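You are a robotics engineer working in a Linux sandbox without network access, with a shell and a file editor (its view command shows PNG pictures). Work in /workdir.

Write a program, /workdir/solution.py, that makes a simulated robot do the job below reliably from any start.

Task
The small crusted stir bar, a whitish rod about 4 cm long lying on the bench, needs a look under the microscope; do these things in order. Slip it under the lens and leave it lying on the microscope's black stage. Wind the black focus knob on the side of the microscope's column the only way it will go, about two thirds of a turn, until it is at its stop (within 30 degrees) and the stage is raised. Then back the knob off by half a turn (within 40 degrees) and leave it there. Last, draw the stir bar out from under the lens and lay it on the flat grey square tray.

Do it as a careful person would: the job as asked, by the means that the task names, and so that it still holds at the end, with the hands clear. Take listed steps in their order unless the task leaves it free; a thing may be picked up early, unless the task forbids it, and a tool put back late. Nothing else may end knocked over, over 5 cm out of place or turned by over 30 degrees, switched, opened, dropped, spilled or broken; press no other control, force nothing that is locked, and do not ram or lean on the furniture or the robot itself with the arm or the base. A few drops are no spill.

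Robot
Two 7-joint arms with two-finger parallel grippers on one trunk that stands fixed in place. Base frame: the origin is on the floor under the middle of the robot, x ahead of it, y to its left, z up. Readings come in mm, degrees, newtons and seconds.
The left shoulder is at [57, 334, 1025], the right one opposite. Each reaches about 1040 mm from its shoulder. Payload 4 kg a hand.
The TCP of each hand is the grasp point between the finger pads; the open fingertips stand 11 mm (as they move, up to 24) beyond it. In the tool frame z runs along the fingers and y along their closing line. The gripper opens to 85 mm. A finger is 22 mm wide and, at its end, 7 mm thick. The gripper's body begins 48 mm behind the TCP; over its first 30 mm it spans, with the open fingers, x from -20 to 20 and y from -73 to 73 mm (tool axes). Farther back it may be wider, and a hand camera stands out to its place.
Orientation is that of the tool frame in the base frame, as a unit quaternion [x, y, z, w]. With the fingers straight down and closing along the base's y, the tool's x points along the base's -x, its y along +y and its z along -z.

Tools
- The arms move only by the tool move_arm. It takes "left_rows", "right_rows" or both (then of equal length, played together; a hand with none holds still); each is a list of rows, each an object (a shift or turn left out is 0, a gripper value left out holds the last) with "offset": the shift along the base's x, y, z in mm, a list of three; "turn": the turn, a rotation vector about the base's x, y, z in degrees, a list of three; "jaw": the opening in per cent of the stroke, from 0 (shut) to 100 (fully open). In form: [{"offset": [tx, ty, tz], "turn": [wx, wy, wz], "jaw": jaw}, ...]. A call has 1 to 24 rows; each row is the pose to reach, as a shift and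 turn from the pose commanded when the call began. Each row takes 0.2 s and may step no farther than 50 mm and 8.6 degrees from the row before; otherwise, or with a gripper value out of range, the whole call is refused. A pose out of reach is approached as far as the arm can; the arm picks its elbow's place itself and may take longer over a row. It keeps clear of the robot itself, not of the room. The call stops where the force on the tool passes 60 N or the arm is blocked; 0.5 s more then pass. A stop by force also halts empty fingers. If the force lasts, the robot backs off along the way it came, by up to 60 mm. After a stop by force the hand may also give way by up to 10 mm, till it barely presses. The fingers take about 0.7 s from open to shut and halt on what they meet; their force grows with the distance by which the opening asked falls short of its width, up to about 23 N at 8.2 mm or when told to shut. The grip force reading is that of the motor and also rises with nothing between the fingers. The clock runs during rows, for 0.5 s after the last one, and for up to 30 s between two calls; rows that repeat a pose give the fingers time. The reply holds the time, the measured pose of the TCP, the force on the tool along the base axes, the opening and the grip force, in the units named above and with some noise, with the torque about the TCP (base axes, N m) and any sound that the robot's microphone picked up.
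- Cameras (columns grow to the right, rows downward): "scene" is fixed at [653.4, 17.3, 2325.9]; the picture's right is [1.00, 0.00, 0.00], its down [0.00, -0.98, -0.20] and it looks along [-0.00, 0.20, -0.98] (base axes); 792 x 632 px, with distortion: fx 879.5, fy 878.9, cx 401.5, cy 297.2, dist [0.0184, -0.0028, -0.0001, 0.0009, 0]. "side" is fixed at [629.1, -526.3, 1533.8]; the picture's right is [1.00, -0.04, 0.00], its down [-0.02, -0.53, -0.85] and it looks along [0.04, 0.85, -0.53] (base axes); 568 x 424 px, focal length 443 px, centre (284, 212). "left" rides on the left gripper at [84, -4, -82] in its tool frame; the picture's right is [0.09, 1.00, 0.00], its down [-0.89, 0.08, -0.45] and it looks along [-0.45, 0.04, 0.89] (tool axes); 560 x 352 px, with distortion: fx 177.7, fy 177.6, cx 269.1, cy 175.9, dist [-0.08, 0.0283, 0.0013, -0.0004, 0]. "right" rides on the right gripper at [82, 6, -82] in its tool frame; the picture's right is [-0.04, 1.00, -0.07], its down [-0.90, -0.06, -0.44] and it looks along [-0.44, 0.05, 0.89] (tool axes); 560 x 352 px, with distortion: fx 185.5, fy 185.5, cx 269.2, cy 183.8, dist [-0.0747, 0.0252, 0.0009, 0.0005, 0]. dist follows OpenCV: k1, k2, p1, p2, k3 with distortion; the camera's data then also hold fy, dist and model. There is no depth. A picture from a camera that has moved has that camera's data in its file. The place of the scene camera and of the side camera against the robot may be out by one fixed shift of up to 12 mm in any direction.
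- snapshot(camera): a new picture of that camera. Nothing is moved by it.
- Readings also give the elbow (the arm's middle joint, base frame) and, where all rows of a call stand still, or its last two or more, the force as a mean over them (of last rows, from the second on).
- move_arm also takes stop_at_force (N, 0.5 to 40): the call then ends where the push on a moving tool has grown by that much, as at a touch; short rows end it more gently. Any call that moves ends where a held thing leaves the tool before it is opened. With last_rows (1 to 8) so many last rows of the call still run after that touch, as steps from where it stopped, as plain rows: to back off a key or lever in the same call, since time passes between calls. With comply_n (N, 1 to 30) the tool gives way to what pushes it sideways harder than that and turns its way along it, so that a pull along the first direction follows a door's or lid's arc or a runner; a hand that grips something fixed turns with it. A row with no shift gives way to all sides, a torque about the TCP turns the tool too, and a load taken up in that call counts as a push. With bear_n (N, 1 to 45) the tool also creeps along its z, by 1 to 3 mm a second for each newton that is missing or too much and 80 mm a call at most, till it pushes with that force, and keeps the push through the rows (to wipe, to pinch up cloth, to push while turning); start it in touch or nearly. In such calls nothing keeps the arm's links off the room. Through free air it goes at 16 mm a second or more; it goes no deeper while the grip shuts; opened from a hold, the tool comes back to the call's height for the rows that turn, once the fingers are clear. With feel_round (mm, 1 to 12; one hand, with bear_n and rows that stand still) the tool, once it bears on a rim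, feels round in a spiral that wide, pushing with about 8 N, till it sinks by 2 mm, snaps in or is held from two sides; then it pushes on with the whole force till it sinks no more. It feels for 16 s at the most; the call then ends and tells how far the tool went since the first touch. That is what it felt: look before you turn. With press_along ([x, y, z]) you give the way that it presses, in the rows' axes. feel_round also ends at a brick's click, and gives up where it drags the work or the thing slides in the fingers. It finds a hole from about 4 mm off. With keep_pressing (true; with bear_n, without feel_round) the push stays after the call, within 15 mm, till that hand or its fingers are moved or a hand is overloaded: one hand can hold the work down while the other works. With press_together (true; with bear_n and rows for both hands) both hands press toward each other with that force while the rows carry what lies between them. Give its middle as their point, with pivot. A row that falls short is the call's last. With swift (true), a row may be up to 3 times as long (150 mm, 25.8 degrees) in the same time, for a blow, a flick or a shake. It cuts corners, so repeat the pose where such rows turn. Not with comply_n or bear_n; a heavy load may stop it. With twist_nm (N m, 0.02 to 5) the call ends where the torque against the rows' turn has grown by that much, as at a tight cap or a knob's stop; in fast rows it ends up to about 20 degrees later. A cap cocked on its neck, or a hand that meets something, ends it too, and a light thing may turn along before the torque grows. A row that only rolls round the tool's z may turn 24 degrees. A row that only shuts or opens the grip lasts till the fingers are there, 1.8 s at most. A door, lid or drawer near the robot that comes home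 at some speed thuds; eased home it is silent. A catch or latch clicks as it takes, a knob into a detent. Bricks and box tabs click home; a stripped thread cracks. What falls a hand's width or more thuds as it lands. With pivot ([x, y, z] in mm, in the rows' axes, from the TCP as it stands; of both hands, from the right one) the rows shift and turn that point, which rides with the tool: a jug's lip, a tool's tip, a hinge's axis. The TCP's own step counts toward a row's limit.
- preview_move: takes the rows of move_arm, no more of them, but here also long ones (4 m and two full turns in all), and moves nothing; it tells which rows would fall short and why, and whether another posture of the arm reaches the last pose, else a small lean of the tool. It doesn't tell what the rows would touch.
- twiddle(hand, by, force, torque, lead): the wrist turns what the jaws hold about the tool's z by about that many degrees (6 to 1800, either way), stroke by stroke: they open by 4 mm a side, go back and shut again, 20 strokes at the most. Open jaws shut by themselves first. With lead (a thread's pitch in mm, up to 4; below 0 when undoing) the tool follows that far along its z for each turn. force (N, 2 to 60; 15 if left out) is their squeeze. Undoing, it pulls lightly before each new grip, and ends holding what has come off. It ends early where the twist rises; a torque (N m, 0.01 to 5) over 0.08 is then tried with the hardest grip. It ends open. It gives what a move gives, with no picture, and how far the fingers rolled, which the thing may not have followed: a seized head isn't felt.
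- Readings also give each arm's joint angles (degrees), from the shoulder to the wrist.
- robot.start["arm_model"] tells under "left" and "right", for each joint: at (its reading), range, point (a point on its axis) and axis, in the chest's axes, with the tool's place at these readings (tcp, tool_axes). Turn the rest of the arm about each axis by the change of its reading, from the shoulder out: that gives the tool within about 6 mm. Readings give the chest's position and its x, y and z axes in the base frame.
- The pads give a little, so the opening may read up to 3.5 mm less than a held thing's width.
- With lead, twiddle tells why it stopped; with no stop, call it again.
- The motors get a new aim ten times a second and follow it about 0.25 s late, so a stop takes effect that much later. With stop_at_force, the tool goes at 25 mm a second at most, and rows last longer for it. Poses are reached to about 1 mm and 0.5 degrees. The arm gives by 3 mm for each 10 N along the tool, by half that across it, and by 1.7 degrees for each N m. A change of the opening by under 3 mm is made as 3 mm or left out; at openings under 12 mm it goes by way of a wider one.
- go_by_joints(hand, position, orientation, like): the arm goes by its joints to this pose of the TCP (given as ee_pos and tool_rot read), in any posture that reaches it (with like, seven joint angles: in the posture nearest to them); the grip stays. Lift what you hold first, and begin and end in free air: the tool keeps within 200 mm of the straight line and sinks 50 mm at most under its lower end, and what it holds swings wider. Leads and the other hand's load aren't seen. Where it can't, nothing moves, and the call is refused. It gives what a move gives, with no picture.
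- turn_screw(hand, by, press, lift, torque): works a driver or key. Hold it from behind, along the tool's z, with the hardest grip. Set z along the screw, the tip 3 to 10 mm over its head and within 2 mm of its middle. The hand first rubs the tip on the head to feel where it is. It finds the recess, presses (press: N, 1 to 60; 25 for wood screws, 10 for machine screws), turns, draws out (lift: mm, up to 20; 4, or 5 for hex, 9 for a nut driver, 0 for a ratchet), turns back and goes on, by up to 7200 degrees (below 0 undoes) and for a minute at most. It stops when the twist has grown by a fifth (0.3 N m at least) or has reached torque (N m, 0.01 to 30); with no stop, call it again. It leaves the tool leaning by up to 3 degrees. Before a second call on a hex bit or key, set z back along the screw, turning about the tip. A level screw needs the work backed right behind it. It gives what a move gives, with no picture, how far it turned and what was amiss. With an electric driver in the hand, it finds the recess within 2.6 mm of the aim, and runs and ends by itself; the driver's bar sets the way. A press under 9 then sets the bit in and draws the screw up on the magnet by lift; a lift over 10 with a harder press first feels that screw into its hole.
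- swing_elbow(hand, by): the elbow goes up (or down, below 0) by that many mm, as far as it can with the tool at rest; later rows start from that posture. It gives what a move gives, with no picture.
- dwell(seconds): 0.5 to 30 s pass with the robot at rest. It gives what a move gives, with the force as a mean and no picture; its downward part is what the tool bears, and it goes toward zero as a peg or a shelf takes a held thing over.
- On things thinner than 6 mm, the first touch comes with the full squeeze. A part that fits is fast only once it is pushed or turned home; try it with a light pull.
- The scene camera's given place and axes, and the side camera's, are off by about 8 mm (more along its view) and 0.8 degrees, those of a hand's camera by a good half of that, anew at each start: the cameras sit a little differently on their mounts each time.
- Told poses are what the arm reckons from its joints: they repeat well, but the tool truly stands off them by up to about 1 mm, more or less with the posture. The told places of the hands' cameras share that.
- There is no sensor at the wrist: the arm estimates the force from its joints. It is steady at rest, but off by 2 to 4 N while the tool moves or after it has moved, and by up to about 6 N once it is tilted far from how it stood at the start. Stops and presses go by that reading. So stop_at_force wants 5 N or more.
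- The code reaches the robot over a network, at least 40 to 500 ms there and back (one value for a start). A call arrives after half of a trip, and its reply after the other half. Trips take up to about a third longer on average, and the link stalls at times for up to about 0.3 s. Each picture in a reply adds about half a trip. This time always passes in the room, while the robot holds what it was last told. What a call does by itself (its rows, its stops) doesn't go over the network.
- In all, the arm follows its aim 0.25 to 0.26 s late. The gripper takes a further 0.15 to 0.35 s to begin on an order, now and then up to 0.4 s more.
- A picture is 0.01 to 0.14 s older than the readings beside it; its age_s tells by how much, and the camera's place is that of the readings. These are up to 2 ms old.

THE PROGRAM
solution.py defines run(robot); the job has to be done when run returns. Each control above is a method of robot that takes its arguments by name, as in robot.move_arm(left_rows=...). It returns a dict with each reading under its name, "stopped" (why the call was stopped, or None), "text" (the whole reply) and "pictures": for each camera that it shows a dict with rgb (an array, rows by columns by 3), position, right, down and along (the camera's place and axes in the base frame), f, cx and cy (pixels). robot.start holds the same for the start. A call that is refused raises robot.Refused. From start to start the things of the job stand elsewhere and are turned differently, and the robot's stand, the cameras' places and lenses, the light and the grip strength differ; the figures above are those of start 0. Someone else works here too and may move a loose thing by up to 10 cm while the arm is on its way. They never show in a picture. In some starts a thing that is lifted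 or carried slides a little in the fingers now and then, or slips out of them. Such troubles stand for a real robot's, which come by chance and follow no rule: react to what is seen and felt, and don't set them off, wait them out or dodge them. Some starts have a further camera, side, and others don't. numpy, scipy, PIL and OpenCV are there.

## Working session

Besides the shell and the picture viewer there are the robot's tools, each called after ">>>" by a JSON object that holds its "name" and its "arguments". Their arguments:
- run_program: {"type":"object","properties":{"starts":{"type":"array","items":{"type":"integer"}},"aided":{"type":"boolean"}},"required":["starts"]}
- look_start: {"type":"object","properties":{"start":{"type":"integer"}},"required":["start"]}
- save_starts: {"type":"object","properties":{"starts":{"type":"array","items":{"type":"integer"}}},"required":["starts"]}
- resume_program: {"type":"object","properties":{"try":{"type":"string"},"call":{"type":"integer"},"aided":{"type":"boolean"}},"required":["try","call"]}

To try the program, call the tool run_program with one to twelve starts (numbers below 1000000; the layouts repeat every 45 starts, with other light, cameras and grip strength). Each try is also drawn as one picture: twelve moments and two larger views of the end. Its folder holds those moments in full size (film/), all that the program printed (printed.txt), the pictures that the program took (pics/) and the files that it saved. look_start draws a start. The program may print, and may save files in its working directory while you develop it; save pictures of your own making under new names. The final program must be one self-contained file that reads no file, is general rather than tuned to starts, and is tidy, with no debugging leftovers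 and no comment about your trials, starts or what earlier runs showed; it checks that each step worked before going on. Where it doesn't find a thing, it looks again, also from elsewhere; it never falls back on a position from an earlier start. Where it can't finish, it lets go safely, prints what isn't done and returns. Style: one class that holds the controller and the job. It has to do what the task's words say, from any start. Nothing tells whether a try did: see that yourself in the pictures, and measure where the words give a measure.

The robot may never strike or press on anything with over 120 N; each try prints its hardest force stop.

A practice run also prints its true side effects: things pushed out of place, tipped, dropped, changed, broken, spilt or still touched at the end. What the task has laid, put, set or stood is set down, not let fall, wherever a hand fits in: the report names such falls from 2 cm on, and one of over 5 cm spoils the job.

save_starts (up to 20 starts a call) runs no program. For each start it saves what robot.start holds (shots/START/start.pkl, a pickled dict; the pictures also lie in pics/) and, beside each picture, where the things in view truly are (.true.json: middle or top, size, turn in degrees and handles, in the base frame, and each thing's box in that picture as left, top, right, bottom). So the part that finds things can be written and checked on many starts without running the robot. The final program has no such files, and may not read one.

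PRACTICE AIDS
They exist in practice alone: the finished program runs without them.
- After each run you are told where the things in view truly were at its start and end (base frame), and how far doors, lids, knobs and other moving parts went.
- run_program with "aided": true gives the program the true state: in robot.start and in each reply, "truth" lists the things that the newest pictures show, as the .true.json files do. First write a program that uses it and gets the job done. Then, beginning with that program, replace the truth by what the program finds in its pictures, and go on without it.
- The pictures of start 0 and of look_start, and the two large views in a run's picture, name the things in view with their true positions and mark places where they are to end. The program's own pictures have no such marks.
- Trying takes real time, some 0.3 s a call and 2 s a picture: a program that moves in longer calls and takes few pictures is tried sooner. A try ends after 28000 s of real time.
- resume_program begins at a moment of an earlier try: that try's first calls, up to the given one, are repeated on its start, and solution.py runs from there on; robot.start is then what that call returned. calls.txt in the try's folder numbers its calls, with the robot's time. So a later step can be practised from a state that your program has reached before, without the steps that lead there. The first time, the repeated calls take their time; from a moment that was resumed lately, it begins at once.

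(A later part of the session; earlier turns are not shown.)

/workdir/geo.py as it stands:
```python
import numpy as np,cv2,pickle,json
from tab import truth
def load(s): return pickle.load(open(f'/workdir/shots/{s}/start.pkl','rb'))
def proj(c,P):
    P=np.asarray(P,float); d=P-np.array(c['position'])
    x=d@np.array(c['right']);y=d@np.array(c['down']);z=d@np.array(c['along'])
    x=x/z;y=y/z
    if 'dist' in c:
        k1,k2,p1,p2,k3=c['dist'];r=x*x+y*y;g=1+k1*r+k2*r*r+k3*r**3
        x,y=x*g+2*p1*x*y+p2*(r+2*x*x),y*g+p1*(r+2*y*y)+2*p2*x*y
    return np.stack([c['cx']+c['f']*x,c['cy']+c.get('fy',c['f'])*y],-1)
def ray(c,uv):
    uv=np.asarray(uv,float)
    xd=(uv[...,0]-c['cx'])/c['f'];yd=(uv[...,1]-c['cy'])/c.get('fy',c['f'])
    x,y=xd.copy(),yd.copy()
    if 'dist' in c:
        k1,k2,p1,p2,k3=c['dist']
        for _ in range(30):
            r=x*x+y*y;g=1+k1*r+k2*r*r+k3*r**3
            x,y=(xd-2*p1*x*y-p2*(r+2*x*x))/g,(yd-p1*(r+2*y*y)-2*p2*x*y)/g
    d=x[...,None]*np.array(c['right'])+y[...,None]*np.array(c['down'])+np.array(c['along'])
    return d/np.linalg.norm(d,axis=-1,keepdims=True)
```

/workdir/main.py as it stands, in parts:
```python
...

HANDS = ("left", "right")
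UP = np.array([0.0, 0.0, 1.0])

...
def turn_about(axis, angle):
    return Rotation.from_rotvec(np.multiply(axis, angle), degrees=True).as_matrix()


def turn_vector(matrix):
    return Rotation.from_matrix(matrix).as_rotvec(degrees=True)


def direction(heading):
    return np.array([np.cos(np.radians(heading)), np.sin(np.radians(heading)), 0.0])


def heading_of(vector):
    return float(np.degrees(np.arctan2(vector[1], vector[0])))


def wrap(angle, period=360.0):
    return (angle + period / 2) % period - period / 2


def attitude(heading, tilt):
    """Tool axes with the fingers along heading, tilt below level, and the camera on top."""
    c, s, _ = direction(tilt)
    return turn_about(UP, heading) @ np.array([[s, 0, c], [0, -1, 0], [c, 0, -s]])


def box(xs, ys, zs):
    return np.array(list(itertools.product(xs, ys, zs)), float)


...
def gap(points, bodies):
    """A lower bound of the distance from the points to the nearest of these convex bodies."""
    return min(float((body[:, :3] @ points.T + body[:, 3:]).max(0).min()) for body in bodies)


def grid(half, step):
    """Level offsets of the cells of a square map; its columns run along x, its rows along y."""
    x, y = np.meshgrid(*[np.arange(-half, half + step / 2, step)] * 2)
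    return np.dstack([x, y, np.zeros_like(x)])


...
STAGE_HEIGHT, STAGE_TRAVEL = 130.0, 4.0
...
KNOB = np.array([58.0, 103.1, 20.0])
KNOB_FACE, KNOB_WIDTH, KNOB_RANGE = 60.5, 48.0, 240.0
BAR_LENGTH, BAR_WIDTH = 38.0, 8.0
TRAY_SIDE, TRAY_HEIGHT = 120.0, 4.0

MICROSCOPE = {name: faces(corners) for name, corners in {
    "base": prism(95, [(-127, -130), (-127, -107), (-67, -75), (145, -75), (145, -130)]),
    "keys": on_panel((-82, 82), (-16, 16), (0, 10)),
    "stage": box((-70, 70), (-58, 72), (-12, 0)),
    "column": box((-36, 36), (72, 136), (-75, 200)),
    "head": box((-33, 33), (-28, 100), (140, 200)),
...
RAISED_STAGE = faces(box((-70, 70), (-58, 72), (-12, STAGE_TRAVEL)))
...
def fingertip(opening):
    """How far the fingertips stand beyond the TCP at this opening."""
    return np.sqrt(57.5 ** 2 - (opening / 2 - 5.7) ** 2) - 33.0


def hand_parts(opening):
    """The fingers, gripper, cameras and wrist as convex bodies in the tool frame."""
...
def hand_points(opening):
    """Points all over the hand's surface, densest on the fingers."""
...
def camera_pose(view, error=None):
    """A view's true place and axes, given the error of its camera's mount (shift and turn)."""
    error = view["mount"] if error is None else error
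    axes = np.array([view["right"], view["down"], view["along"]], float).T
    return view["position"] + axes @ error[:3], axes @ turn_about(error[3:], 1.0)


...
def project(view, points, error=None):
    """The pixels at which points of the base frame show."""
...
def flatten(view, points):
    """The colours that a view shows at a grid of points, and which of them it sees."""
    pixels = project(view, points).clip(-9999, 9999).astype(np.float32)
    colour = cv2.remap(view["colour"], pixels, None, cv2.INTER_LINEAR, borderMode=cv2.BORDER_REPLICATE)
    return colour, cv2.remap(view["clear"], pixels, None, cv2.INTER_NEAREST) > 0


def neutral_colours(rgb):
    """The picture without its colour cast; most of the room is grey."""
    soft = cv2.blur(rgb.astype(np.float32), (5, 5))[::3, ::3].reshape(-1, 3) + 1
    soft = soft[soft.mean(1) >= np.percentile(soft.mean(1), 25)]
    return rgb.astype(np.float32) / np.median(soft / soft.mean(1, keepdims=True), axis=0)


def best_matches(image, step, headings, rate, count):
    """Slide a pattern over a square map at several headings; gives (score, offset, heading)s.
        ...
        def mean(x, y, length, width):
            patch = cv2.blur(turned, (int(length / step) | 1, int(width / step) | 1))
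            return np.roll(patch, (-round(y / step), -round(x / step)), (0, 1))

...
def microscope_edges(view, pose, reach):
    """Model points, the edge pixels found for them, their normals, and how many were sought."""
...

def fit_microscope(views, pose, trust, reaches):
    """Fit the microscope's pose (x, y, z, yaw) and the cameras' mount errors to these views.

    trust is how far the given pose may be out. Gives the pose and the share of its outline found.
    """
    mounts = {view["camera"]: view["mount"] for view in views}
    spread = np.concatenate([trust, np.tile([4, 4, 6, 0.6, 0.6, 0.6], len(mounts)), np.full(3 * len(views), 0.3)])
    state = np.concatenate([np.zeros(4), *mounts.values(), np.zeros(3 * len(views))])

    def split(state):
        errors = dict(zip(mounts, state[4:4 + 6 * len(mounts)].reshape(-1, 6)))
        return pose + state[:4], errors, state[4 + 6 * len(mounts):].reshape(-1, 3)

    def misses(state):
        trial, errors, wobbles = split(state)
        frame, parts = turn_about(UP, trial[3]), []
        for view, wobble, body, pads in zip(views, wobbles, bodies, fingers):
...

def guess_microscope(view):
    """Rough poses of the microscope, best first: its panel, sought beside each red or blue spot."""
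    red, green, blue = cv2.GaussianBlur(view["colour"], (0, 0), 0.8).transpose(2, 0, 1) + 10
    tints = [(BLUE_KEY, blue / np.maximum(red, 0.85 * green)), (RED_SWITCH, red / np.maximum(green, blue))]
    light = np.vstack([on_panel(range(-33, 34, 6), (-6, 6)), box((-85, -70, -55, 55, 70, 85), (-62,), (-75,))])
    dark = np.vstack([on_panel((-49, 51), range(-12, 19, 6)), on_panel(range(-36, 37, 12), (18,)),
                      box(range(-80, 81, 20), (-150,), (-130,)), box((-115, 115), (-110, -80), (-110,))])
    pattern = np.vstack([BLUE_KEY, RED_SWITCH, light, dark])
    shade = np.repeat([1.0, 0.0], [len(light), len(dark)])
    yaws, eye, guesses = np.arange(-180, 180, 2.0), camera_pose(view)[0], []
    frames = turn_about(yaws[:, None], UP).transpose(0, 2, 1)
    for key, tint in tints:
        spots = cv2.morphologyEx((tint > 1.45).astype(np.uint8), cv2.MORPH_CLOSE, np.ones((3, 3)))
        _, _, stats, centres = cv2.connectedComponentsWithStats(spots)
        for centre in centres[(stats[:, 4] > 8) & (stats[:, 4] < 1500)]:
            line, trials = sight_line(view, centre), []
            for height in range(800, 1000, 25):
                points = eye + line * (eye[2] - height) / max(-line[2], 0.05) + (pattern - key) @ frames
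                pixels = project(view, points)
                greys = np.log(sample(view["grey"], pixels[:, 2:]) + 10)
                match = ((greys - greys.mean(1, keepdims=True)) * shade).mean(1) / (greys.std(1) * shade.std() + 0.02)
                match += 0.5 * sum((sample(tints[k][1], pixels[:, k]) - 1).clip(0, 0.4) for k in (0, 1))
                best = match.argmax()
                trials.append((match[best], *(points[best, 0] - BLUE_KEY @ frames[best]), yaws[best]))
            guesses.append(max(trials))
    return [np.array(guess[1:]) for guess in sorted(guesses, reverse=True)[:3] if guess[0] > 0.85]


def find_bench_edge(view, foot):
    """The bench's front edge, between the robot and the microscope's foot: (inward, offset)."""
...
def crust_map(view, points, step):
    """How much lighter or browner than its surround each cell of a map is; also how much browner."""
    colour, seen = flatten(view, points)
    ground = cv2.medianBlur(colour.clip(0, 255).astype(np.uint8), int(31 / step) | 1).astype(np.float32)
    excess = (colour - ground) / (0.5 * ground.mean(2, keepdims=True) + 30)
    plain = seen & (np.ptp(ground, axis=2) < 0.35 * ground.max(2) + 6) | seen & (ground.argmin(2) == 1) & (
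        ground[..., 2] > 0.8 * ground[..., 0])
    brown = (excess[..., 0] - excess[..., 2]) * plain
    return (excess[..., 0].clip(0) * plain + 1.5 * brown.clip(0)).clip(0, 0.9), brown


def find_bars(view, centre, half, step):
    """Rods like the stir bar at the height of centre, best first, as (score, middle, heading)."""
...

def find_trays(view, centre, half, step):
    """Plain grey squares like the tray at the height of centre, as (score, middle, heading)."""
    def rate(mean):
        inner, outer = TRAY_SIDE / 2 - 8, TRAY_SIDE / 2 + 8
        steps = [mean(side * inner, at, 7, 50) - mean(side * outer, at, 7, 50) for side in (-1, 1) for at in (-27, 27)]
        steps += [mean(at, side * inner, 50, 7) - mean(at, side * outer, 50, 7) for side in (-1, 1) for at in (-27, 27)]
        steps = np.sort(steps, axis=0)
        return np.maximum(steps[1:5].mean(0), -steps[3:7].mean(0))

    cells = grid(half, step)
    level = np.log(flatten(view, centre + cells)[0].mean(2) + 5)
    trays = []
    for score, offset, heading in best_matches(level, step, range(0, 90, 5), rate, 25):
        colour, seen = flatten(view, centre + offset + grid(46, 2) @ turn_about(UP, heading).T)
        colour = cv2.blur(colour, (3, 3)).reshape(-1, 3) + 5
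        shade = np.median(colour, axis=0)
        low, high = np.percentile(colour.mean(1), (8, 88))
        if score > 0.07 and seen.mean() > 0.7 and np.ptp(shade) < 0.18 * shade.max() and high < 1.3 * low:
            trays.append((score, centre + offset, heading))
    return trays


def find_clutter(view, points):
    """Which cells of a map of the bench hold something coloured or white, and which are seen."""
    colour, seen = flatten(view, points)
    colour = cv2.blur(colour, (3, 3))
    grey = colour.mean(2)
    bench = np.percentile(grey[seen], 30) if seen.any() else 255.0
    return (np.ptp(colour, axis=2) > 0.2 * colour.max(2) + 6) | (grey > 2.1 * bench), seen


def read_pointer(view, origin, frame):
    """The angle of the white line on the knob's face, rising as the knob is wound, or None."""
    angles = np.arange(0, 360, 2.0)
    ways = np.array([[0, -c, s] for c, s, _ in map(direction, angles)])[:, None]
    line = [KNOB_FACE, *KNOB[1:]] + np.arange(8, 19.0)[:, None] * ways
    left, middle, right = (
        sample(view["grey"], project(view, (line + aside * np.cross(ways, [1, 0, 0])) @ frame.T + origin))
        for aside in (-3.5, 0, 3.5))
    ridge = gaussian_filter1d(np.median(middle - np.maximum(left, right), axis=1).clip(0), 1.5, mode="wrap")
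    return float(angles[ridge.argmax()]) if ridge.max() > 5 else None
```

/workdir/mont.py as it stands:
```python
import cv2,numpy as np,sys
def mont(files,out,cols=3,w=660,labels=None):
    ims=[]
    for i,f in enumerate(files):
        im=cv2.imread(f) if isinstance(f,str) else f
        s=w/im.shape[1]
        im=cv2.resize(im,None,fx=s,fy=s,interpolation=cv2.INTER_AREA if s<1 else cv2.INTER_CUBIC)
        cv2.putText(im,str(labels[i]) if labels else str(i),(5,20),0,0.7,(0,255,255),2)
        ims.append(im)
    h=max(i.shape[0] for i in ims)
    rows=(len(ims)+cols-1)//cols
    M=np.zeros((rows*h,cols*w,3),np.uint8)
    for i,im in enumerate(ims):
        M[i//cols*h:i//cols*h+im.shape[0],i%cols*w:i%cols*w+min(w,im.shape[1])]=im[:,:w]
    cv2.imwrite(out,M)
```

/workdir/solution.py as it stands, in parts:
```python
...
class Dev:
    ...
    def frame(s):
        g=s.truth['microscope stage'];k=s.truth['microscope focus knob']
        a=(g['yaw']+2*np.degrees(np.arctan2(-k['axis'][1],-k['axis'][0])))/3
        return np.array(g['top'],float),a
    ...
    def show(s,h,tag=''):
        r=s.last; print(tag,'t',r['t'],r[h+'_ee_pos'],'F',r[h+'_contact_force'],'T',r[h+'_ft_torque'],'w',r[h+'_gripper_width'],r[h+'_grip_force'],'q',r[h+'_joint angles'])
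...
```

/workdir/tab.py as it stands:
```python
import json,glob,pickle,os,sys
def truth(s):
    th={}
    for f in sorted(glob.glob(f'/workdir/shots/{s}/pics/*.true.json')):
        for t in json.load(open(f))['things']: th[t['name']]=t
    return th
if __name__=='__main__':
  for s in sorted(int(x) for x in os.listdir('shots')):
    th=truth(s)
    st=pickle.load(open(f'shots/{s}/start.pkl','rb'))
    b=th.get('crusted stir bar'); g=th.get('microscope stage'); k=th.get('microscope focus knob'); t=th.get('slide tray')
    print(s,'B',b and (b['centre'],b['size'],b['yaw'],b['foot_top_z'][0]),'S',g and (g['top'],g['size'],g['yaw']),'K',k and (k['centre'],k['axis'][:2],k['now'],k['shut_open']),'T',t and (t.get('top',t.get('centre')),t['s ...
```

```bash
cd /workdir && python3 - <<'EOF'
s=open('main.py').read()
a=s.index('def find_trays');b=s.index('def find_clutter')
new='''def find_trays(view, centre, half, step):
    """Plain grey squares like the tray at the height of centre, as (score, middle, heading)."""
    def rate(mean):
        inner, outer, steps = TRAY_SIDE / 2 - 7, TRAY_SIDE / 2 + 7, []
        for side, at in itertools.product((-1, 1), (-36, 0, 36)):
            steps.append(mean(side * inner, at, 6, 32) - mean(side * outer, at, 6, 32))
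            steps.append(mean(at, side * inner, 32, 6) - mean(at, side * outer, 32, 6))
        return np.abs(np.clip(np.array(steps) / 0.15, -1, 1).mean(0))

    level = np.log(flatten(view, centre + grid(half, step))[0].mean(2) + 5)
    trays = []
    for score, offset, heading in best_matches(level, step, range(0, 90, 5), rate, 20):
        colour, seen = flatten(view, centre + offset + grid(46, 2) @ turn_about(UP, heading).T)
        colour = cv2.blur(colour, (3, 3))[seen] + 5
        if score > 0.6 and seen.mean() > 0.7:
            shade = np.median(colour, axis=0)
            low, high = np.percentile(colour.mean(1), (8, 88))
            if np.ptp(shade) < 0.2 * shade.max() and high < 1.3 * low:
                trays.append((score, centre + offset, heading))
    return trays


'''
s=s[:a]+new+s[b:]
s=s.replace('''    plain = seen & (np.ptp(ground, axis=2) < 0.35 * ground.max(2) + 6) | seen & (ground.argmin(2) == 1) & (
        ground[..., 2] > 0.8 * ground[..., 0])
''','''    plain = seen & (ground[..., 2] > 0.65 * ground[..., 0] - 6)
''')
open('main.py','w').write(s)
EOF
cat > t1.py <<'EOF'
import sys,time
from main import *
from geo import load,truth
np.set_printoptions(precision=1,suppress=True,linewidth=200)
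def mk(p,cam):
    v=dict(p);v['camera']=cam;v['mount']=np.zeros(6);v['colour']=neutral_colours(p['rgb']);v['grey']=v['colour'].mean(2)
    c=np.zeros(v['grey'].shape,np.float32);c[3:-3,3:-3]=1;v['clear']=c;return v
if __name__=='__main__':
  cam=sys.argv[1];ims=[]
  for s in range(int(sys.argv[2]),int(sys.argv[3])):
    t0=time.time();st=load(s);t=truth(s);v=mk(st['pictures'][cam],cam)
    p=np.append(t['microscope stage']['top'],t['microscope stage']['yaw'])
    foot=p[:3]-[0,0,130];e=find_bench_edge(v,foot)
    c=foot+turn_about(UP,p[3])@[0,-250,0]
    ok=lambda b:e is None or e[1]-10<b[1]@e[0]<foot@e[0]+100
    B=[b for b in find_bars(v,c+[0,0,4],600,2) if ok(b)]
    Tr=[b for b in find_trays(v,c+[0,0,5],600,3) if ok(b)]
    tb=t['crusted stir bar'];tt=t['slide tray'];tt=np.array(tt.get('top',tt.get('centre')))
    print(s,'B',[(round(float(b[0]),2),int(np.linalg.norm((b[1]-tb['centre'])[:2]))) for b in B[:3]],'T',[(round(b[0],2),int(np.linalg.norm((b[1]-tt)[:2]))) for b in Tr[:3]],'%.1fs'%(time.time()-t0))
EOF
python3 t1.py scene 0 60
```

```text
0 B [(1.15, 22), (0.75, 460), (0.58, 320)] T [(1.0, 24), (1.0, 647), (0.9, 664)] 0.6s
1 B [(1.09, 25)] T [(1.0, 21), (1.0, 693)] 0.5s
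2 B [(1.0, 29)] T [(1.0, 31), (1.0, 693), (0.89, 711)] 0.5s
3 B [(1.17, 20)] T [(1.0, 8)] 0.6s
4 B [(1.18, 3), (0.45, 230)] T [(1.0, 0), (1.0, 677), (0.92, 696)] 0.6s
5 B [(1.16, 11), (0.45, 317)] T [(1.0, 9), (1.0, 723), (0.94, 742)] 0.6s
6 B [(1.12, 29), (0.71, 567)] T [(1.0, 788), (0.9, 811), (0.86, 397)] 0.6s
7 B [(1.15, 15)] T [(1.0, 14)] 0.6s
8 B [(1.13, 11), (0.61, 379), (0.61, 436)] T [(1.0, 14), (0.83, 313)] 0.5s
9 B [(1.15, 18), (0.65, 299)] T [(1.0, 18)] 0.6s
10 B [(1.16, 14)] T [(1.0, 16), (0.8, 275)] 0.5s
11 B [(1.17, 16)] T [(1.0, 17), (0.89, 743), (0.85, 433)] 0.5s
12 B [(1.18, 5), (0.75, 418)] T [(1.0, 10), (1.0, 750), (0.78, 406)] 0.5s
13 B [(1.12, 26), (0.54, 328), (0.5, 392)] T [(1.0, 15), (0.9, 723)] 0.6s
14 B [(1.06, 9)] T [(1.0, 10), (0.81, 360)] 0.5s
15 B [(1.15, 8)] T [(1.0, 2)] 0.6s
16 B [(1.14, 8)] T [(1.0, 10)] 0.5s
17 B [(1.1, 9)] T [(1.0, 18), (1.0, 686)] 0.6s
18 B [(1.17, 18)] T [(1.0, 17)] 0.6s
19 B [(1.13, 24), (0.6, 331)] T [(1.0, 24)] 0.6s
20 B [(1.1, 4), (0.58, 257)] T [(1.0, 3)] 0.5s
21 B [(1.16, 3), (0.66, 205), (0.65, 566)] T [(1.0, 7), (1.0, 752), (0.86, 760)] 0.6s
22 B [(1.14, 16), (0.43, 427)] T [(1.0, 15)] 0.6s
23 B [(1.15, 24), (0.5, 375)] T [(1.0, 28)] 0.6s
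24 B [(1.16, 13), (0.63, 137), (0.6, 121)] T [(1.0, 16), (1.0, 755), (0.96, 738)] 0.5s
25 B [(1.15, 9)] T [(1.0, 15), (1.0, 632), (0.9, 652)] 0.5s
26 B [(1.17, 12)] T [(1.0, 10)] 0.5s
27 B [(1.17, 5), (0.71, 434), (0.56, 372)] T [(1.0, 8), (0.95, 731)] 0.5s
28 B [(1.12, 0), (0.7, 587), (0.47, 185)] T [(1.0, 5)] 0.5s
29 B [(1.09, 27)] T [(1.0, 27), (0.76, 386), (0.76, 396)] 0.5s
30 B [(1.17, 11), (0.75, 256), (0.69, 338)] T [(1.0, 11), (0.76, 400)] 0.5s
31 B [(1.14, 14)] T [(1.0, 20), (1.0, 733)] 0.5s
32 B [(1.17, 25), (0.71, 479), (0.56, 332)] T [(1.0, 21), (0.77, 327)] 0.5s
33 B [(1.14, 8), (1.0, 650)] T [(1.0, 6)] 0.5s
34 B [(1.18, 6), (0.71, 725), (0.54, 111)] T [(1.0, 10), (1.0, 749), (0.78, 371)] 0.5s
35 B [(1.12, 3), (0.43, 411)] T [(1.0, 11), (1.0, 673), (0.92, 692)] 0.5s
36 B [(1.15, 2), (0.6, 303)] T [(1.0, 1)] 0.5s
37 B [(1.14, 15), (0.46, 379)] T [(1.0, 14)] 0.5s
38 B [(1.16, 12), (0.66, 366)] T [(1.0, 20), (0.84, 5), (0.81, 332)] 0.5s
39 B [(1.15, 12)] T [(1.0, 12), (0.79, 279)] 0.5s
40 B [(1.15, 20)] T [(1.0, 28), (1.0, 782)] 0.5s
41 B [(1.15, 10), (0.57, 221)] T [(1.0, 5), (1.0, 648), (0.92, 666)] 0.6s
42 B [(1.1, 14), (0.55, 353)] T [(1.0, 739), (0.94, 764), (0.93, 18)] 0.5s
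43 B [(1.16, 23)] T [(1.0, 16), (0.77, 33)] 0.6s
44 B [(1.17, 21), (0.66, 267)] T [(1.0, 21)] 0.5s
45 B [(1.13, 15)] T [(1.0, 10), (1.0, 703), (0.81, 354)] 0.6s
46 B [(1.14, 9), (1.04, 439), (0.67, 446)] T [(1.0, 9)] 0.5s
47 B [(1.14, 32)] T [(1.0, 31), (0.78, 471)] 0.5s
48 B [(1.16, 14), (0.72, 407)] T [(1.0, 14)] 0.5s
49 B [(1.15, 17), (0.85, 344)] T [(1.0, 21), (0.82, 392)] 0.6s
50 B [(1.17, 12), (0.62, 327)] T [(1.0, 14), (0.97, 722)] 0.5s
51 B [(1.13, 18), (0.69, 365), (0.68, 90)] T [(1.0, 763), (0.99, 14), (0.77, 377)] 0.6s
52 B [(1.16, 12), (0.52, 316)] T [(1.0, 5)] 0.5s
53 B [(1.12, 11), (0.53, 311)] T [(1.0, 13), (1.0, 692), (0.92, 711)] 0.5s
54 B [(1.17, 17)] T [(1.0, 15), (0.96, 761)] 0.6s
55 B [(1.15, 3), (0.51, 382), (0.48, 284)] T [(1.0, 6), (1.0, 736), (0.94, 718)] 0.6s
56 B [(1.16, 32), (0.57, 370), (0.47, 161)] T [(1.0, 23)] 0.5s
57 B [(1.18, 5), (0.81, 490), (0.71, 270)] T [(1.0, 8), (1.0, 737), (0.92, 754)] 0.6s
58 B [(1.15, 28), (0.54, 373)] T [(1.0, 26)] 0.5s
59 B [(1.12, 13)] T [(1.0, 21), (1.0, 656), (0.93, 675)] 0.6s
```

```bash
cd /workdir && cat > t4.py <<'EOF'
from main import *
from t1 import mk
from geo import load,truth
from mont import mont
ims=[];lab=[]
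for s in range(60):
    st=load(s);t=truth(s);v=mk(st['pictures']['scene'],'scene')
    tt=t['slide tray'];tt=np.array(tt.get('top',tt.get('centre')))
    T=find_trays(v,tt,150,3)
    c,h=(T[0][1],T[0][2]) if T else (tt,0)
    g=grid(76,2);col,_=flatten(v,c+g@turn_about(UP,h).T);m=np.abs(g).max(2)
    r=np.median(col[m<50],0)/np.median(col[m>66],0)
    ims.append(flatten(v,tt+grid(110,2))[0][...,::-1].clip(0,255).astype(np.uint8).copy());lab.append(f'{s} {r.mean():.1f} {T[0][0] if T else 0:.1f}')
mont(ims,'my/v.png',12,160,lab)
EOF
python3 t4.py
```

```text
(no output)
```

View /workdir/my/v.png

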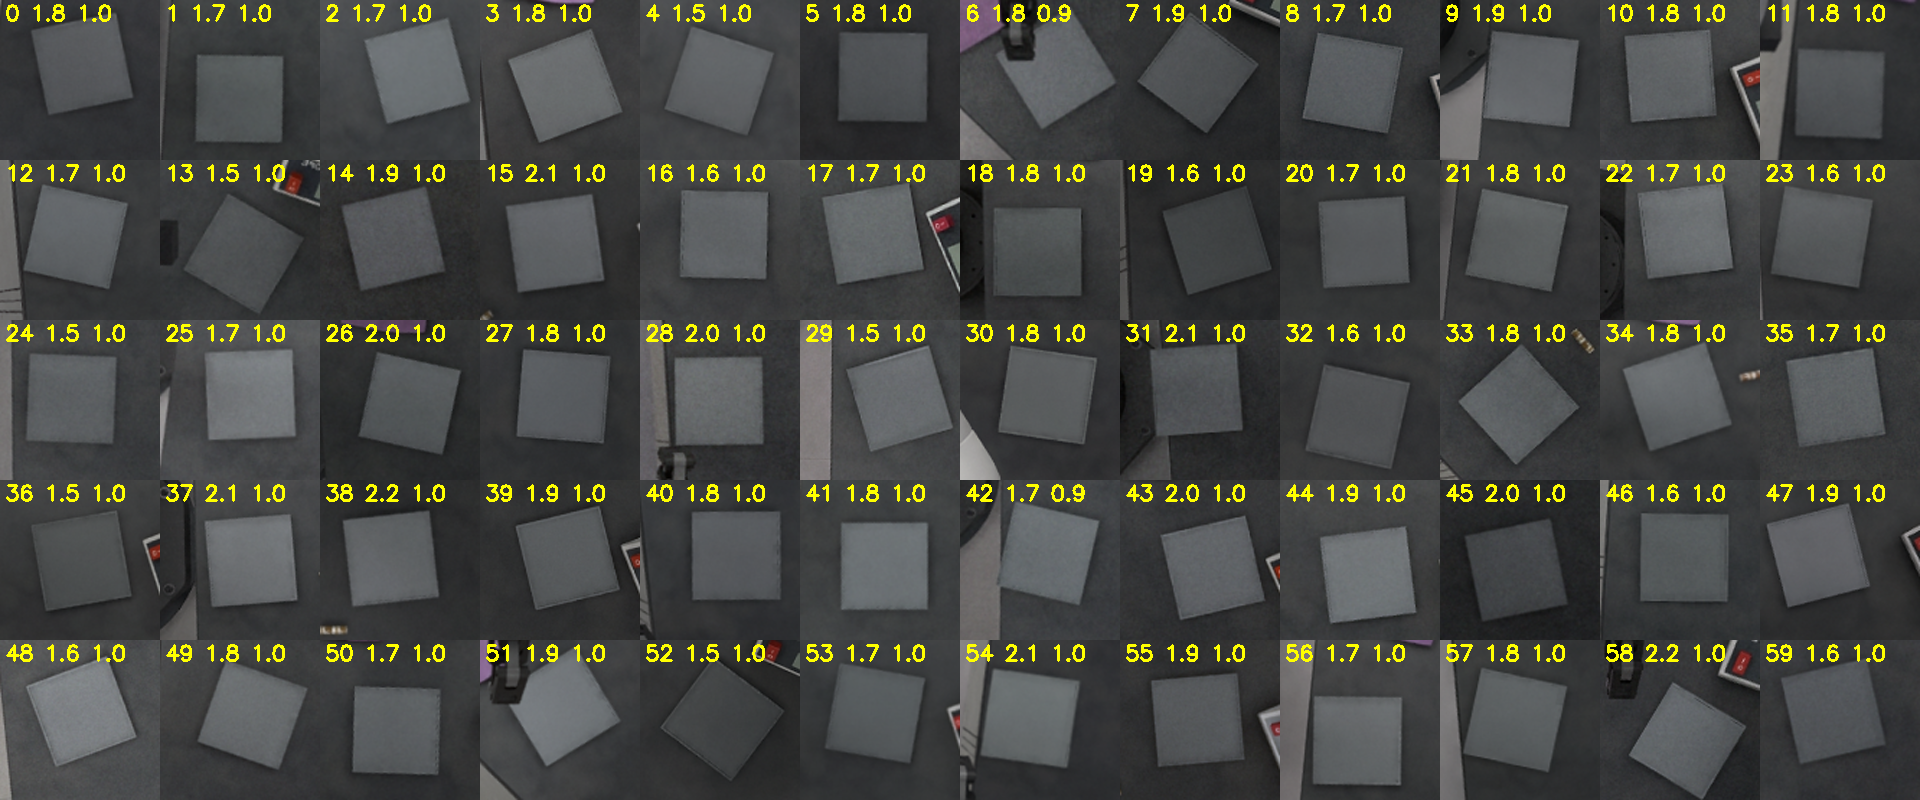

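```bash
cd /workdir
cut -c1-330 runs/005_start4/printed.txt | head -60; head -20 runs/005_start4/calls.txt | cut -c1-200
```

```text
joints t 7.3 [538.5, 367.5, 1134.8] F [-2.0, 1.9, -1.2] T [-0.48, -0.23, 0.06] w 85.1 0.1 q [-9.2, -3.3, -4.0, 106.7, -1.2, 36.6, 1.3]
pre t 11.0 [720.9, 384.3, 872.7] F [-2.3, 0.1, 1.2] T [-0.34, 0.13, 0.12] w 25.3 0.1 q [-30.2, 50.8, -29.9, 116.5, -0.8, -43.0, 26.0]
STOP stopped in row 13 (left hand): the force on the tool changed by as much as was asked; the commanded pose now lies on the row's line, as far along as the tool got
 t 14.6 [722.1, 384.7, 867.5] F [-1.8, -1.1, 2.2] T [-0.33, 0.2, 0.2] w 25.3 0.1 q [-30.0, 51.7, -29.6, 116.3, -0.4, -43.6, 26.0]
t: 14.6
left_ee_pos: [722.1, 384.7, 867.5]
left_tool_rot: [0.857, -0.013, 0.516, 0.01]
left_contact_force: [-1.8, -1.1, 2.2]
left_ft_torque: [-0.33, 0.2, 0.2]
left_gripper_width: 25.3
left_grip_force: 0.1
left_joint angles: [-30.0, 51.7, -29.6, 116.3, -0.4, -43.6, 26.0]
left_elbow: [341.1, 499.1, 1288.0]
right_ee_pos: [357.2, -116.9, 1158.6]
right_tool_rot: [0.0, 1.0, 0.0, 0.0]
right_contact_force: [0.7, 0.7, -0.3]
right_ft_torque: [-0.09, 0.1, 0.1]
right_gripper_width: 85.1
right_grip_force: 0.0
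right_joint angles: [31.9, 7.2, -4.2, 78.1, 0.5, 94.6, 144.0]
right_elbow: [107.1, -307.0, 1441.9]
left joints allow a turn about the tool's z of: [310.0, -320.0]
chest position: [0.2, -0.2, 1024.9]
chest axes: [[1.0, 0.0, 0.0], [0.0, 1.0, 0.0], [0.0, 0.0, 1.0]]
stopped in row 13 (left hand): the force on the tool changed by as much as was asked; the commanded pose now lies on the row's line, as far along as the tool got
touch [ 0.4 -0.   0.4]
up t 15.6 [722.0, 385.3, 868.3] F [-1.9, -0.4, 0.1] T [-0.31, -0.05, 0.17] w 25.3 0.2 q [-30.2, 51.5, -29.6, 116.3, 0.0, -43.3, 26.1]
up [0.3 0.6 1.2]
grip t 16.8 [721.9, 385.0, 868.1] F [-1.9, -0.2, 0.2] T [-0.35, -0.03, 0.16] w 8.3 39.1 q [-30.2, 51.5, -29.6, 116.3, 0.0, -43.3, 26.1]
lift t 18.1 [721.7, 385.5, 927.5] F [-0.4, -1.0, -0.9] T [-0.35, -0.02, 0.2] w 8.3 38.0 q [-31.0, 42.7, -30.6, 115.7, -2.5, -34.8, 24.5]
front t 22.6 [810.2, 155.6, 1004.7] F [-1.8, -1.2, -1.5] T [-0.28, -0.2, 0.4] w 8.3 39.6 q [2.6, 39.5, -16.5, 92.3, -28.2, -14.8, 35.0]
in t 25.0 [926.3, 127.1, 1001.4] F [-3.0, -0.8, -0.3] T [-0.17, -0.18, 0.3] w 8.3 38.9 q [14.9, 52.2, 3.8, 63.4, -35.9, 2.9, 33.4]
OFF [0.3 1.  5. ] 0.4725013174984627 0.001]
right_contact_force: [-0.2, 1.0, -0.6]
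right_ft_torque: [-0.1, -0.05, 0.05]
right_gripper_width: 85.1
right_grip_force: 0.0
right_joint angles: [31.9, 7.2, -4.2, 78.1, 0.5, 94.6, 144.0]
right_elbow: [107.1, -307.1, 1442.1]
left joints allow a turn about the tool's z of: [250.0, -250.0]
chest position: [0.1, -0.2, 1024.9]
chest axes: [[1.0, 0.0, 0.0001], [0.0, 1.0, 0.0], [-0.0001, 0.0, 1.0]]
touch [0.3 1.  1. ]
up t 28.9 [926.8, 128.8, 998.1] F [-1.6, -1.1, 4.7] T [-0.1, 0.11, 0.29] w 8.3 39.2 q [13.4, 52.5, 1.3, 63.6, -35.1, 2.1, 34.5]
open t 31.3 [926.7, 128.2, 999.1] F [-1.5, 0.2, 0.0] T [-0.18, 0.03, 0.15] w 25.9 0.1 q [14.1, 52.4, 2.8, 63.1, -35.5, 3.5, 33.7]
OFF [-0.8 -1.  -5. ] 0.22955393429848506 0, 0.0, 0.0]
right_contact_force: [-0.1, 1.3, -0.4]
right_ft_torque: [-0.16, -0.06, 0.05]
right_gripper_width: 85.1
right_grip_force: 0.0
right_joint angles: [31.9, 7.2, -4.2, 78.1, 0.5, 94.6, 144.0]
right_elbow: [107.1, -307.1, 1442.1]
left joints allow a turn about the tool's z of: [350.0, -350.0]
chest position: [0.2, -0.2, 1024.9]
chest axes: [[1.0, 0.0, 0.0], [0.0, 1.0, 0.0], [0.0, 0.0, 1.0]]
{'name': 'crusted stir bar', 'centre': [948.0, 124.0, 980.0], 'size': [38.0, 8.0, 8.0], 'yaw': 167.0, 'tilt': 0, 'foot_top_z': [976.0, 984.0]}
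{'name': 'crusted stir bar', 'centre': [948.0, 124.0, 980.0], 'size': [38.0, 8.0, 8.0], 'yaw': 167.0, 'tilt': 0, 'foot_top_z': [976.0, 984.0]}
x axis [ 0.6  0.8 -0. ]
joints t 46.9 [589.8, -149.7, 1135.6] F [-1.2, -1.2, -2.6] T [0.05, -0.36, 0.13] w 85.1 0.0 q [15.4, 2.6, -3.1, 116.8, -21.3, 1.0, -68.1]
k0 t 50.2 [912.4, -40.9, 995.6] F [0.7, -1.8, -1.5] T [-0.15, -0.17, 0.29] w 85.1 0.0 q [-4.8, 70.0, -38.1, 70.2, 28.1, -37.1, -76.1]
1 7.3 s go_by_joints
2 9.3 s move_arm
3 9.4 s snapshot
4 11.0 s move_arm
5 11.1 s snapshot
6 14.6 s move_arm
7 15.6 s move_arm
8 16.8 s move_arm
9 16.9 s snapshot
10 17.1 s snapshot
11 18.1 s move_arm
12 18.2 s snapshot
13 19.7 s move_arm
14 22.6 s move_arm
15 22.7 s snapshot
16 25.0 s move_arm
17 25.1 s snapshot
18 25.2 s snapshot
19 28.1 s move_arm
20 28.9 s move_arm
```

```bash
cd /workdir && python3 - <<'EOF'
s=open('main.py').read()
# tray finder: polarity, ratio, unseen cells
a=s.index('def find_trays');b=s.index('def read_pointer')
new='''def find_trays(view, centre, half, step):
    """Plain grey squares like the tray at the height of centre, as (score, middle, heading)."""
    def rate(mean):
        inner, outer, steps = TRAY_SIDE / 2 - 7, TRAY_SIDE / 2 + 7, []
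        for side, at in itertools.product((-1, 1), (-36, 0, 36)):
            steps.append(mean(side * inner, at, 6, 32) - mean(side * outer, at, 6, 32))
            steps.append(mean(at, side * inner, 32, 6) - mean(at, side * outer, 32, 6))
        return np.clip(np.array(steps) / 0.2, -1, 1).mean(0)

    colour, seen = flatten(view, centre + grid(half, step))
    level = np.log(colour.mean(2) + 5)
    level[~seen] = np.percentile(level[seen], 30) + 0.2 if seen.any() else 0.0
    cells, trays = grid(76, 2), []
    ring = np.abs(cells).max(2)
    for score, offset, heading in best_matches(level, step, range(0, 90, 5), rate, 20):
        colour, seen = flatten(view, centre + offset + cells @ turn_about(UP, heading).T)
        if score > 0.6 and seen[ring < 48].mean() > 0.6:
            inside = cv2.blur(colour, (3, 3))[seen & (ring < 48)] + 5
            shade, (low, high) = np.median(inside, axis=0), np.percentile(inside.mean(1), (12, 85))
            if np.ptp(shade) < 0.2 * shade.max() and high < 1.35 * low and low < 2.5 * np.median(colour[ring > 66] + 5):
                trays.append((score, centre + offset, heading))
    return trays


def find_clutter(view, points):
    """Which cells of a map of the bench show something coloured or white, and which are seen."""
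    colour, seen = flatten(view, points)
    colour = cv2.blur(colour, (2, 2))
    grey = colour.mean(2)
    bench = np.percentile(grey[seen], 30) if seen.any() else 255.0
    clutter = (np.ptp(colour, axis=2) > 0.22 * colour.max(2) + 6) | (grey > 2.6 * bench)
    return cv2.dilate((clutter & seen).astype(np.uint8), np.ones((3, 3))) > 0, seen


'''
s=s[:a]+new+s[b:]
# fit: prior centred on the given values, optional fixed mounts
s=s.replace('''def fit_microscope(views, pose, trust, reaches):
    """Fit the microscope's pose (x, y, z, yaw) and the cameras' mount errors to these views.

    trust is how far the given pose may be out. Gives the pose and the share of its outline found.
    """
    mounts = {view["camera"]: view["mount"] for view in views}
    spread = np.concatenate([trust, np.tile([4, 4, 6, 0.6, 0.6, 0.6], len(mounts)), np.full(3 * len(views), 0.3)])
    state = np.concatenate([np.zeros(4), *mounts.values(), np.zeros(3 * len(views))])
''','@@FIT@@')
a=s.index('@@FIT@@');b=s.index('def guess_microscope')
new='''def fit_microscope(views, pose, pose_doubt, mount_doubt, reaches):
    """Fit the microscope's pose (x, y, z, yaw) and one camera's mount error to its views.

    The doubts tell by how many mm each may be out. The mount is corrected in place.
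    Gives the pose and the share of the outlines that the pictures bear out.
    """
    mount = views[0]["mount"]
    spread = np.concatenate([pose_doubt * np.array([1, 1, 1, 0.2]), mount_doubt * np.array([1, 1, 1.5, 0.12, 0.12, 0.12]),
                             np.full(3 * len(views), 0.3)])
    given, change = np.concatenate([pose, mount, np.zeros(3 * len(views))]), np.zeros(len(spread))

    def misses(change):
        state, parts = given + change * spread, []
        for view, wobble, body, pads in zip(views, state[10:].reshape(-1, 3), bodies, fingers):
            points = np.vstack([body[0] @ turn_about(UP, state[3]).T + state[:3] + wobble, pads[0]])
            miss = project(view, points, state[4:10]) - np.vstack([body[1], pads[1]])
            parts.append((miss * np.vstack([body[2], pads[2]])).sum(1))
        return np.concatenate(parts)

    def costs(change, scale):
        miss = misses(change)
        return np.append(np.sign(miss) * scale * np.sqrt(np.log1p((miss / scale) ** 2)), 0.6 * change)

    for reach in reaches:
        bodies = [microscope_edges(view, pose, reach) for view in views]
        fingers = [finger_edges(view, 1.5 * reach) for view in views]
        change = least_squares(costs, change, args=(max(0.3, reach / 5),), max_nfev=12).x
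        pose, mount[:], _ = np.split(given + change * spread, [4, 10])
    sought = sum(body[3] + len(pads[0]) for body, pads in zip(bodies, fingers))
    return pose, np.sum(np.abs(misses(change)) < 0.8) / max(sought, 60)


'''
s=s[:a]+new+s[b:]
s=s.replace('''HANDS = ("left", "right")
''','''HANDS = {"left": 1, "right": -1}
''')
s=s.replace('''TRAY_SIDE, TRAY_HEIGHT = 120.0, 4.0
''','''TRAY_SIDE, TRAY_HEIGHT = 120.0, 4.0
UPPER_ARM, FOREARM, HAND_LENGTH, WRIST_ASIDE = 420.8, 314.3, 309.5, 24.5
FULLY_OPEN, KNOB_OPENING = 85.0, 62.0
LOW_TILT = 28.0
MAP_HALF, MAP_STEP = 600.0, 4.0
ATTEMPTS = 8
''')
s+='''

# ---------------------------------------------------------------- the controller and the job

class StirBarJob:
    def __init__(self, robot):
        self.robot = robot
        self.readings = dict(robot.start)
        self.arms = robot.start["arm_model"]
        self.chest = np.array(robot.start["chest position"])
        self.mounts = {camera: np.zeros(6) for camera in robot.start["pictures"]}
        self.room_cameras = sorted(self.mounts.keys() - HANDS.keys())
        self.way_back = {hand: [] for hand in HANDS}
        self.scope = None       # the microscope's x, y, z and yaw
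        self.edge = None        # the bench's front edge
        self.overview = None    # the latest scene picture with both arms out of the way
        self.clutter = None     # the middle of a map of the bench, and the heights of things on it
        self.tray = None        # the middle of its floor and its heading
        self.bar = None         # the point under its middle and its heading, while known
        self.last_seen = None   # where to look for the bar first
        self.hand = None        # the hand that handles the bar
        self.grip = None        # (by its ends, tilt) while the bar is held

    def run(self):
        steps = [
            ("find the microscope and the tray", self.get_bearings),
            ("lay the stir bar under the lens", self.put_under_lens),
            ("wind the focus knob to its stop", self.wind_knob),
            ("back the knob off by half a turn", self.back_knob_off),
            ("lay the stir bar on the tray", self.put_on_tray),
        ]
        try:
            while steps:
                steps[0][1]()
                print("Done:", steps.pop(0)[0])
        except RuntimeError as trouble:
            print(f"Giving up: {trouble}. Not done: {'; '.join(name for name, _ in steps)}.")
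        for tidy in (self.put_down, self.park):
            try:
                tidy()
            except RuntimeError as trouble:
                print(f"Could not clear the hands: {trouble}.")

    def attempt(self, advance):
        """Repeat a part of the job, also after setbacks, until it reports that it is done."""
        for _ in range(ATTEMPTS):
            try:
                if advance():
                    return
            except RuntimeError as setback:
                print(f"Trying again: {setback}.")
        raise RuntimeError("too many setbacks")

    # ------------------------------------------------------------ moving

    def call(self, control, **arguments):
        """Run one of the robot's controls; gives why it stopped early, or None."""
        try:
            reply = getattr(self.robot, control)(**arguments)
        except self.robot.Refused as refusal:
            raise RuntimeError(f"{control} was refused: {refusal}") from refusal
        self.readings.update(reply)
        if self.grip and self.opening(self.hand) < (BAR_LENGTH if self.grip[0] else BAR_WIDTH) * 0.55:
            self.grip, self.last_seen = None, self.on_bench(self.pose(self.hand)[0])
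            raise RuntimeError("the stir bar slipped out of the fingers")
        return reply["stopped"]

    def pose(self, hand):
        return np.array(self.readings[f"{hand}_ee_pos"]), Rotation.from_quat(self.readings[f"{hand}_tool_rot"]).as_matrix()

    def opening(self, hand):
        return self.readings[f"{hand}_gripper_width"]

    def joints(self, hand):
        return np.array(self.readings[f"{hand}_joint angles"])

    def shoulder(self, hand):
        points = self.arms[hand]["point"]
        return self.chest + [*points[0][:2], points[1][2]]

    def reckon(self, hand, joints):
        """The tool's pose at these joint angles."""
        arm = self.arms[hand]
        tcp, axes = np.array(arm["tcp"]), np.array(arm["tool_axes"]).T
        for k in reversed(range(7)):
            turn = turn_about(arm["axis"][k], joints[k] - arm["at"][k])
            tcp, axes = arm["point"][k] + turn @ (tcp - arm["point"][k]), turn @ axes
        return self.chest + tcp, axes

    def posture(self, hand, tcp, axes):
        """Joint angles that reach this pose with the elbow up, or None."""
        side, wrist = HANDS[hand], tcp - HAND_LENGTH * axes[:, 2] - self.shoulder(hand)
        out = np.sqrt(max(wrist[:2] @ wrist[:2] - WRIST_ASIDE ** 2, 0))
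        span = np.hypot(out, wrist[2])
        if out < 150 or not 300 < span < 726:
            return None
        heading = heading_of(wrist) - side * heading_of([out, WRIST_ASIDE])
        bend = np.degrees(np.arccos((span ** 2 - UPPER_ARM ** 2 - FOREARM ** 2) / (2 * UPPER_ARM * FOREARM)))
        lean = heading_of([wrist[2], out]) - heading_of(FOREARM * direction(bend) + [UPPER_ARM, 0, 0])
        forearm = turn_about(UP, heading) @ turn_about([0, 1, 0], lean + bend)
        twist, nod, roll = Rotation.from_matrix(forearm.T @ axes @ turn_about(UP, 180)).as_euler("ZYZ", degrees=True)
        postures = [wrap(np.array([-side * heading, lean, 0, bend, side * twist + flip, sign * nod, side * roll + flip]))
                    for flip, sign in ((0, 1), (180, -1))]
        best = min(postures, key=lambda joints: np.linalg.norm(joints - 0.4 * self.joints(hand)))
        return best if np.all(np.abs(best) < np.array(self.arms[hand]["range"])[:, 1] - 8) else None

    def set_jaws(self, hand, opening):
        if abs(opening - self.opening(hand)) > 3:
            self.call("move_arm", **{f"{hand}_rows": [{"jaw": 100 * opening / FULLY_OPEN}]})

    def follow(self, hand, poses, **guard):
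        """Lead the tool through up to 24 poses; gives why it stopped early, or None."""
        tcp, axes = self.pose(hand)
        rows = [{"offset": (place - tcp).tolist(), "turn": turn_vector(turned @ axes.T).tolist()} for place, turned in poses]
        return self.call("move_arm", **{f"{hand}_rows": rows}, **guard)

    def move(self, hand, goal, goal_axes, step=15.0, **guard):
        """Move the tool along a short straight line; gives why it stopped early, or None."""
        tcp, axes = self.pose(hand)
        turn = turn_vector(goal_axes @ axes.T)
        count = min(int(max(np.linalg.norm(goal - tcp) / step, np.linalg.norm(turn) / 5)) + 1, 24)
        shares = np.arange(1, count + 1) / count
        return self.follow(hand, [(tcp + s * (goal - tcp), turn_about(turn, s) @ axes) for s in shares], **guard)

    def enter(self, hand, tcp, axes):
        """Move warily on toward the work, and note the way back."""
        self.way_back[hand].append(self.pose(hand))
        if self.move(hand, tcp, axes, step=5.0, stop_at_force=12) or np.linalg.norm(self.pose(hand)[0] - tcp) > 4:
            raise RuntimeError(f"the {hand} hand was held up on its way in")

    def withdraw(self, hand, keep=0):
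        """Go back the way that the hand came in."""
        while len(self.way_back[hand]) > keep:
            self.move(hand, *self.way_back[hand][-1], step=8.0)
            self.way_back[hand].pop()

    def hand_cloud(self, tcp, axes, opening):
        return hand_points(4 * round(opening / 4)) @ axes.T + tcp

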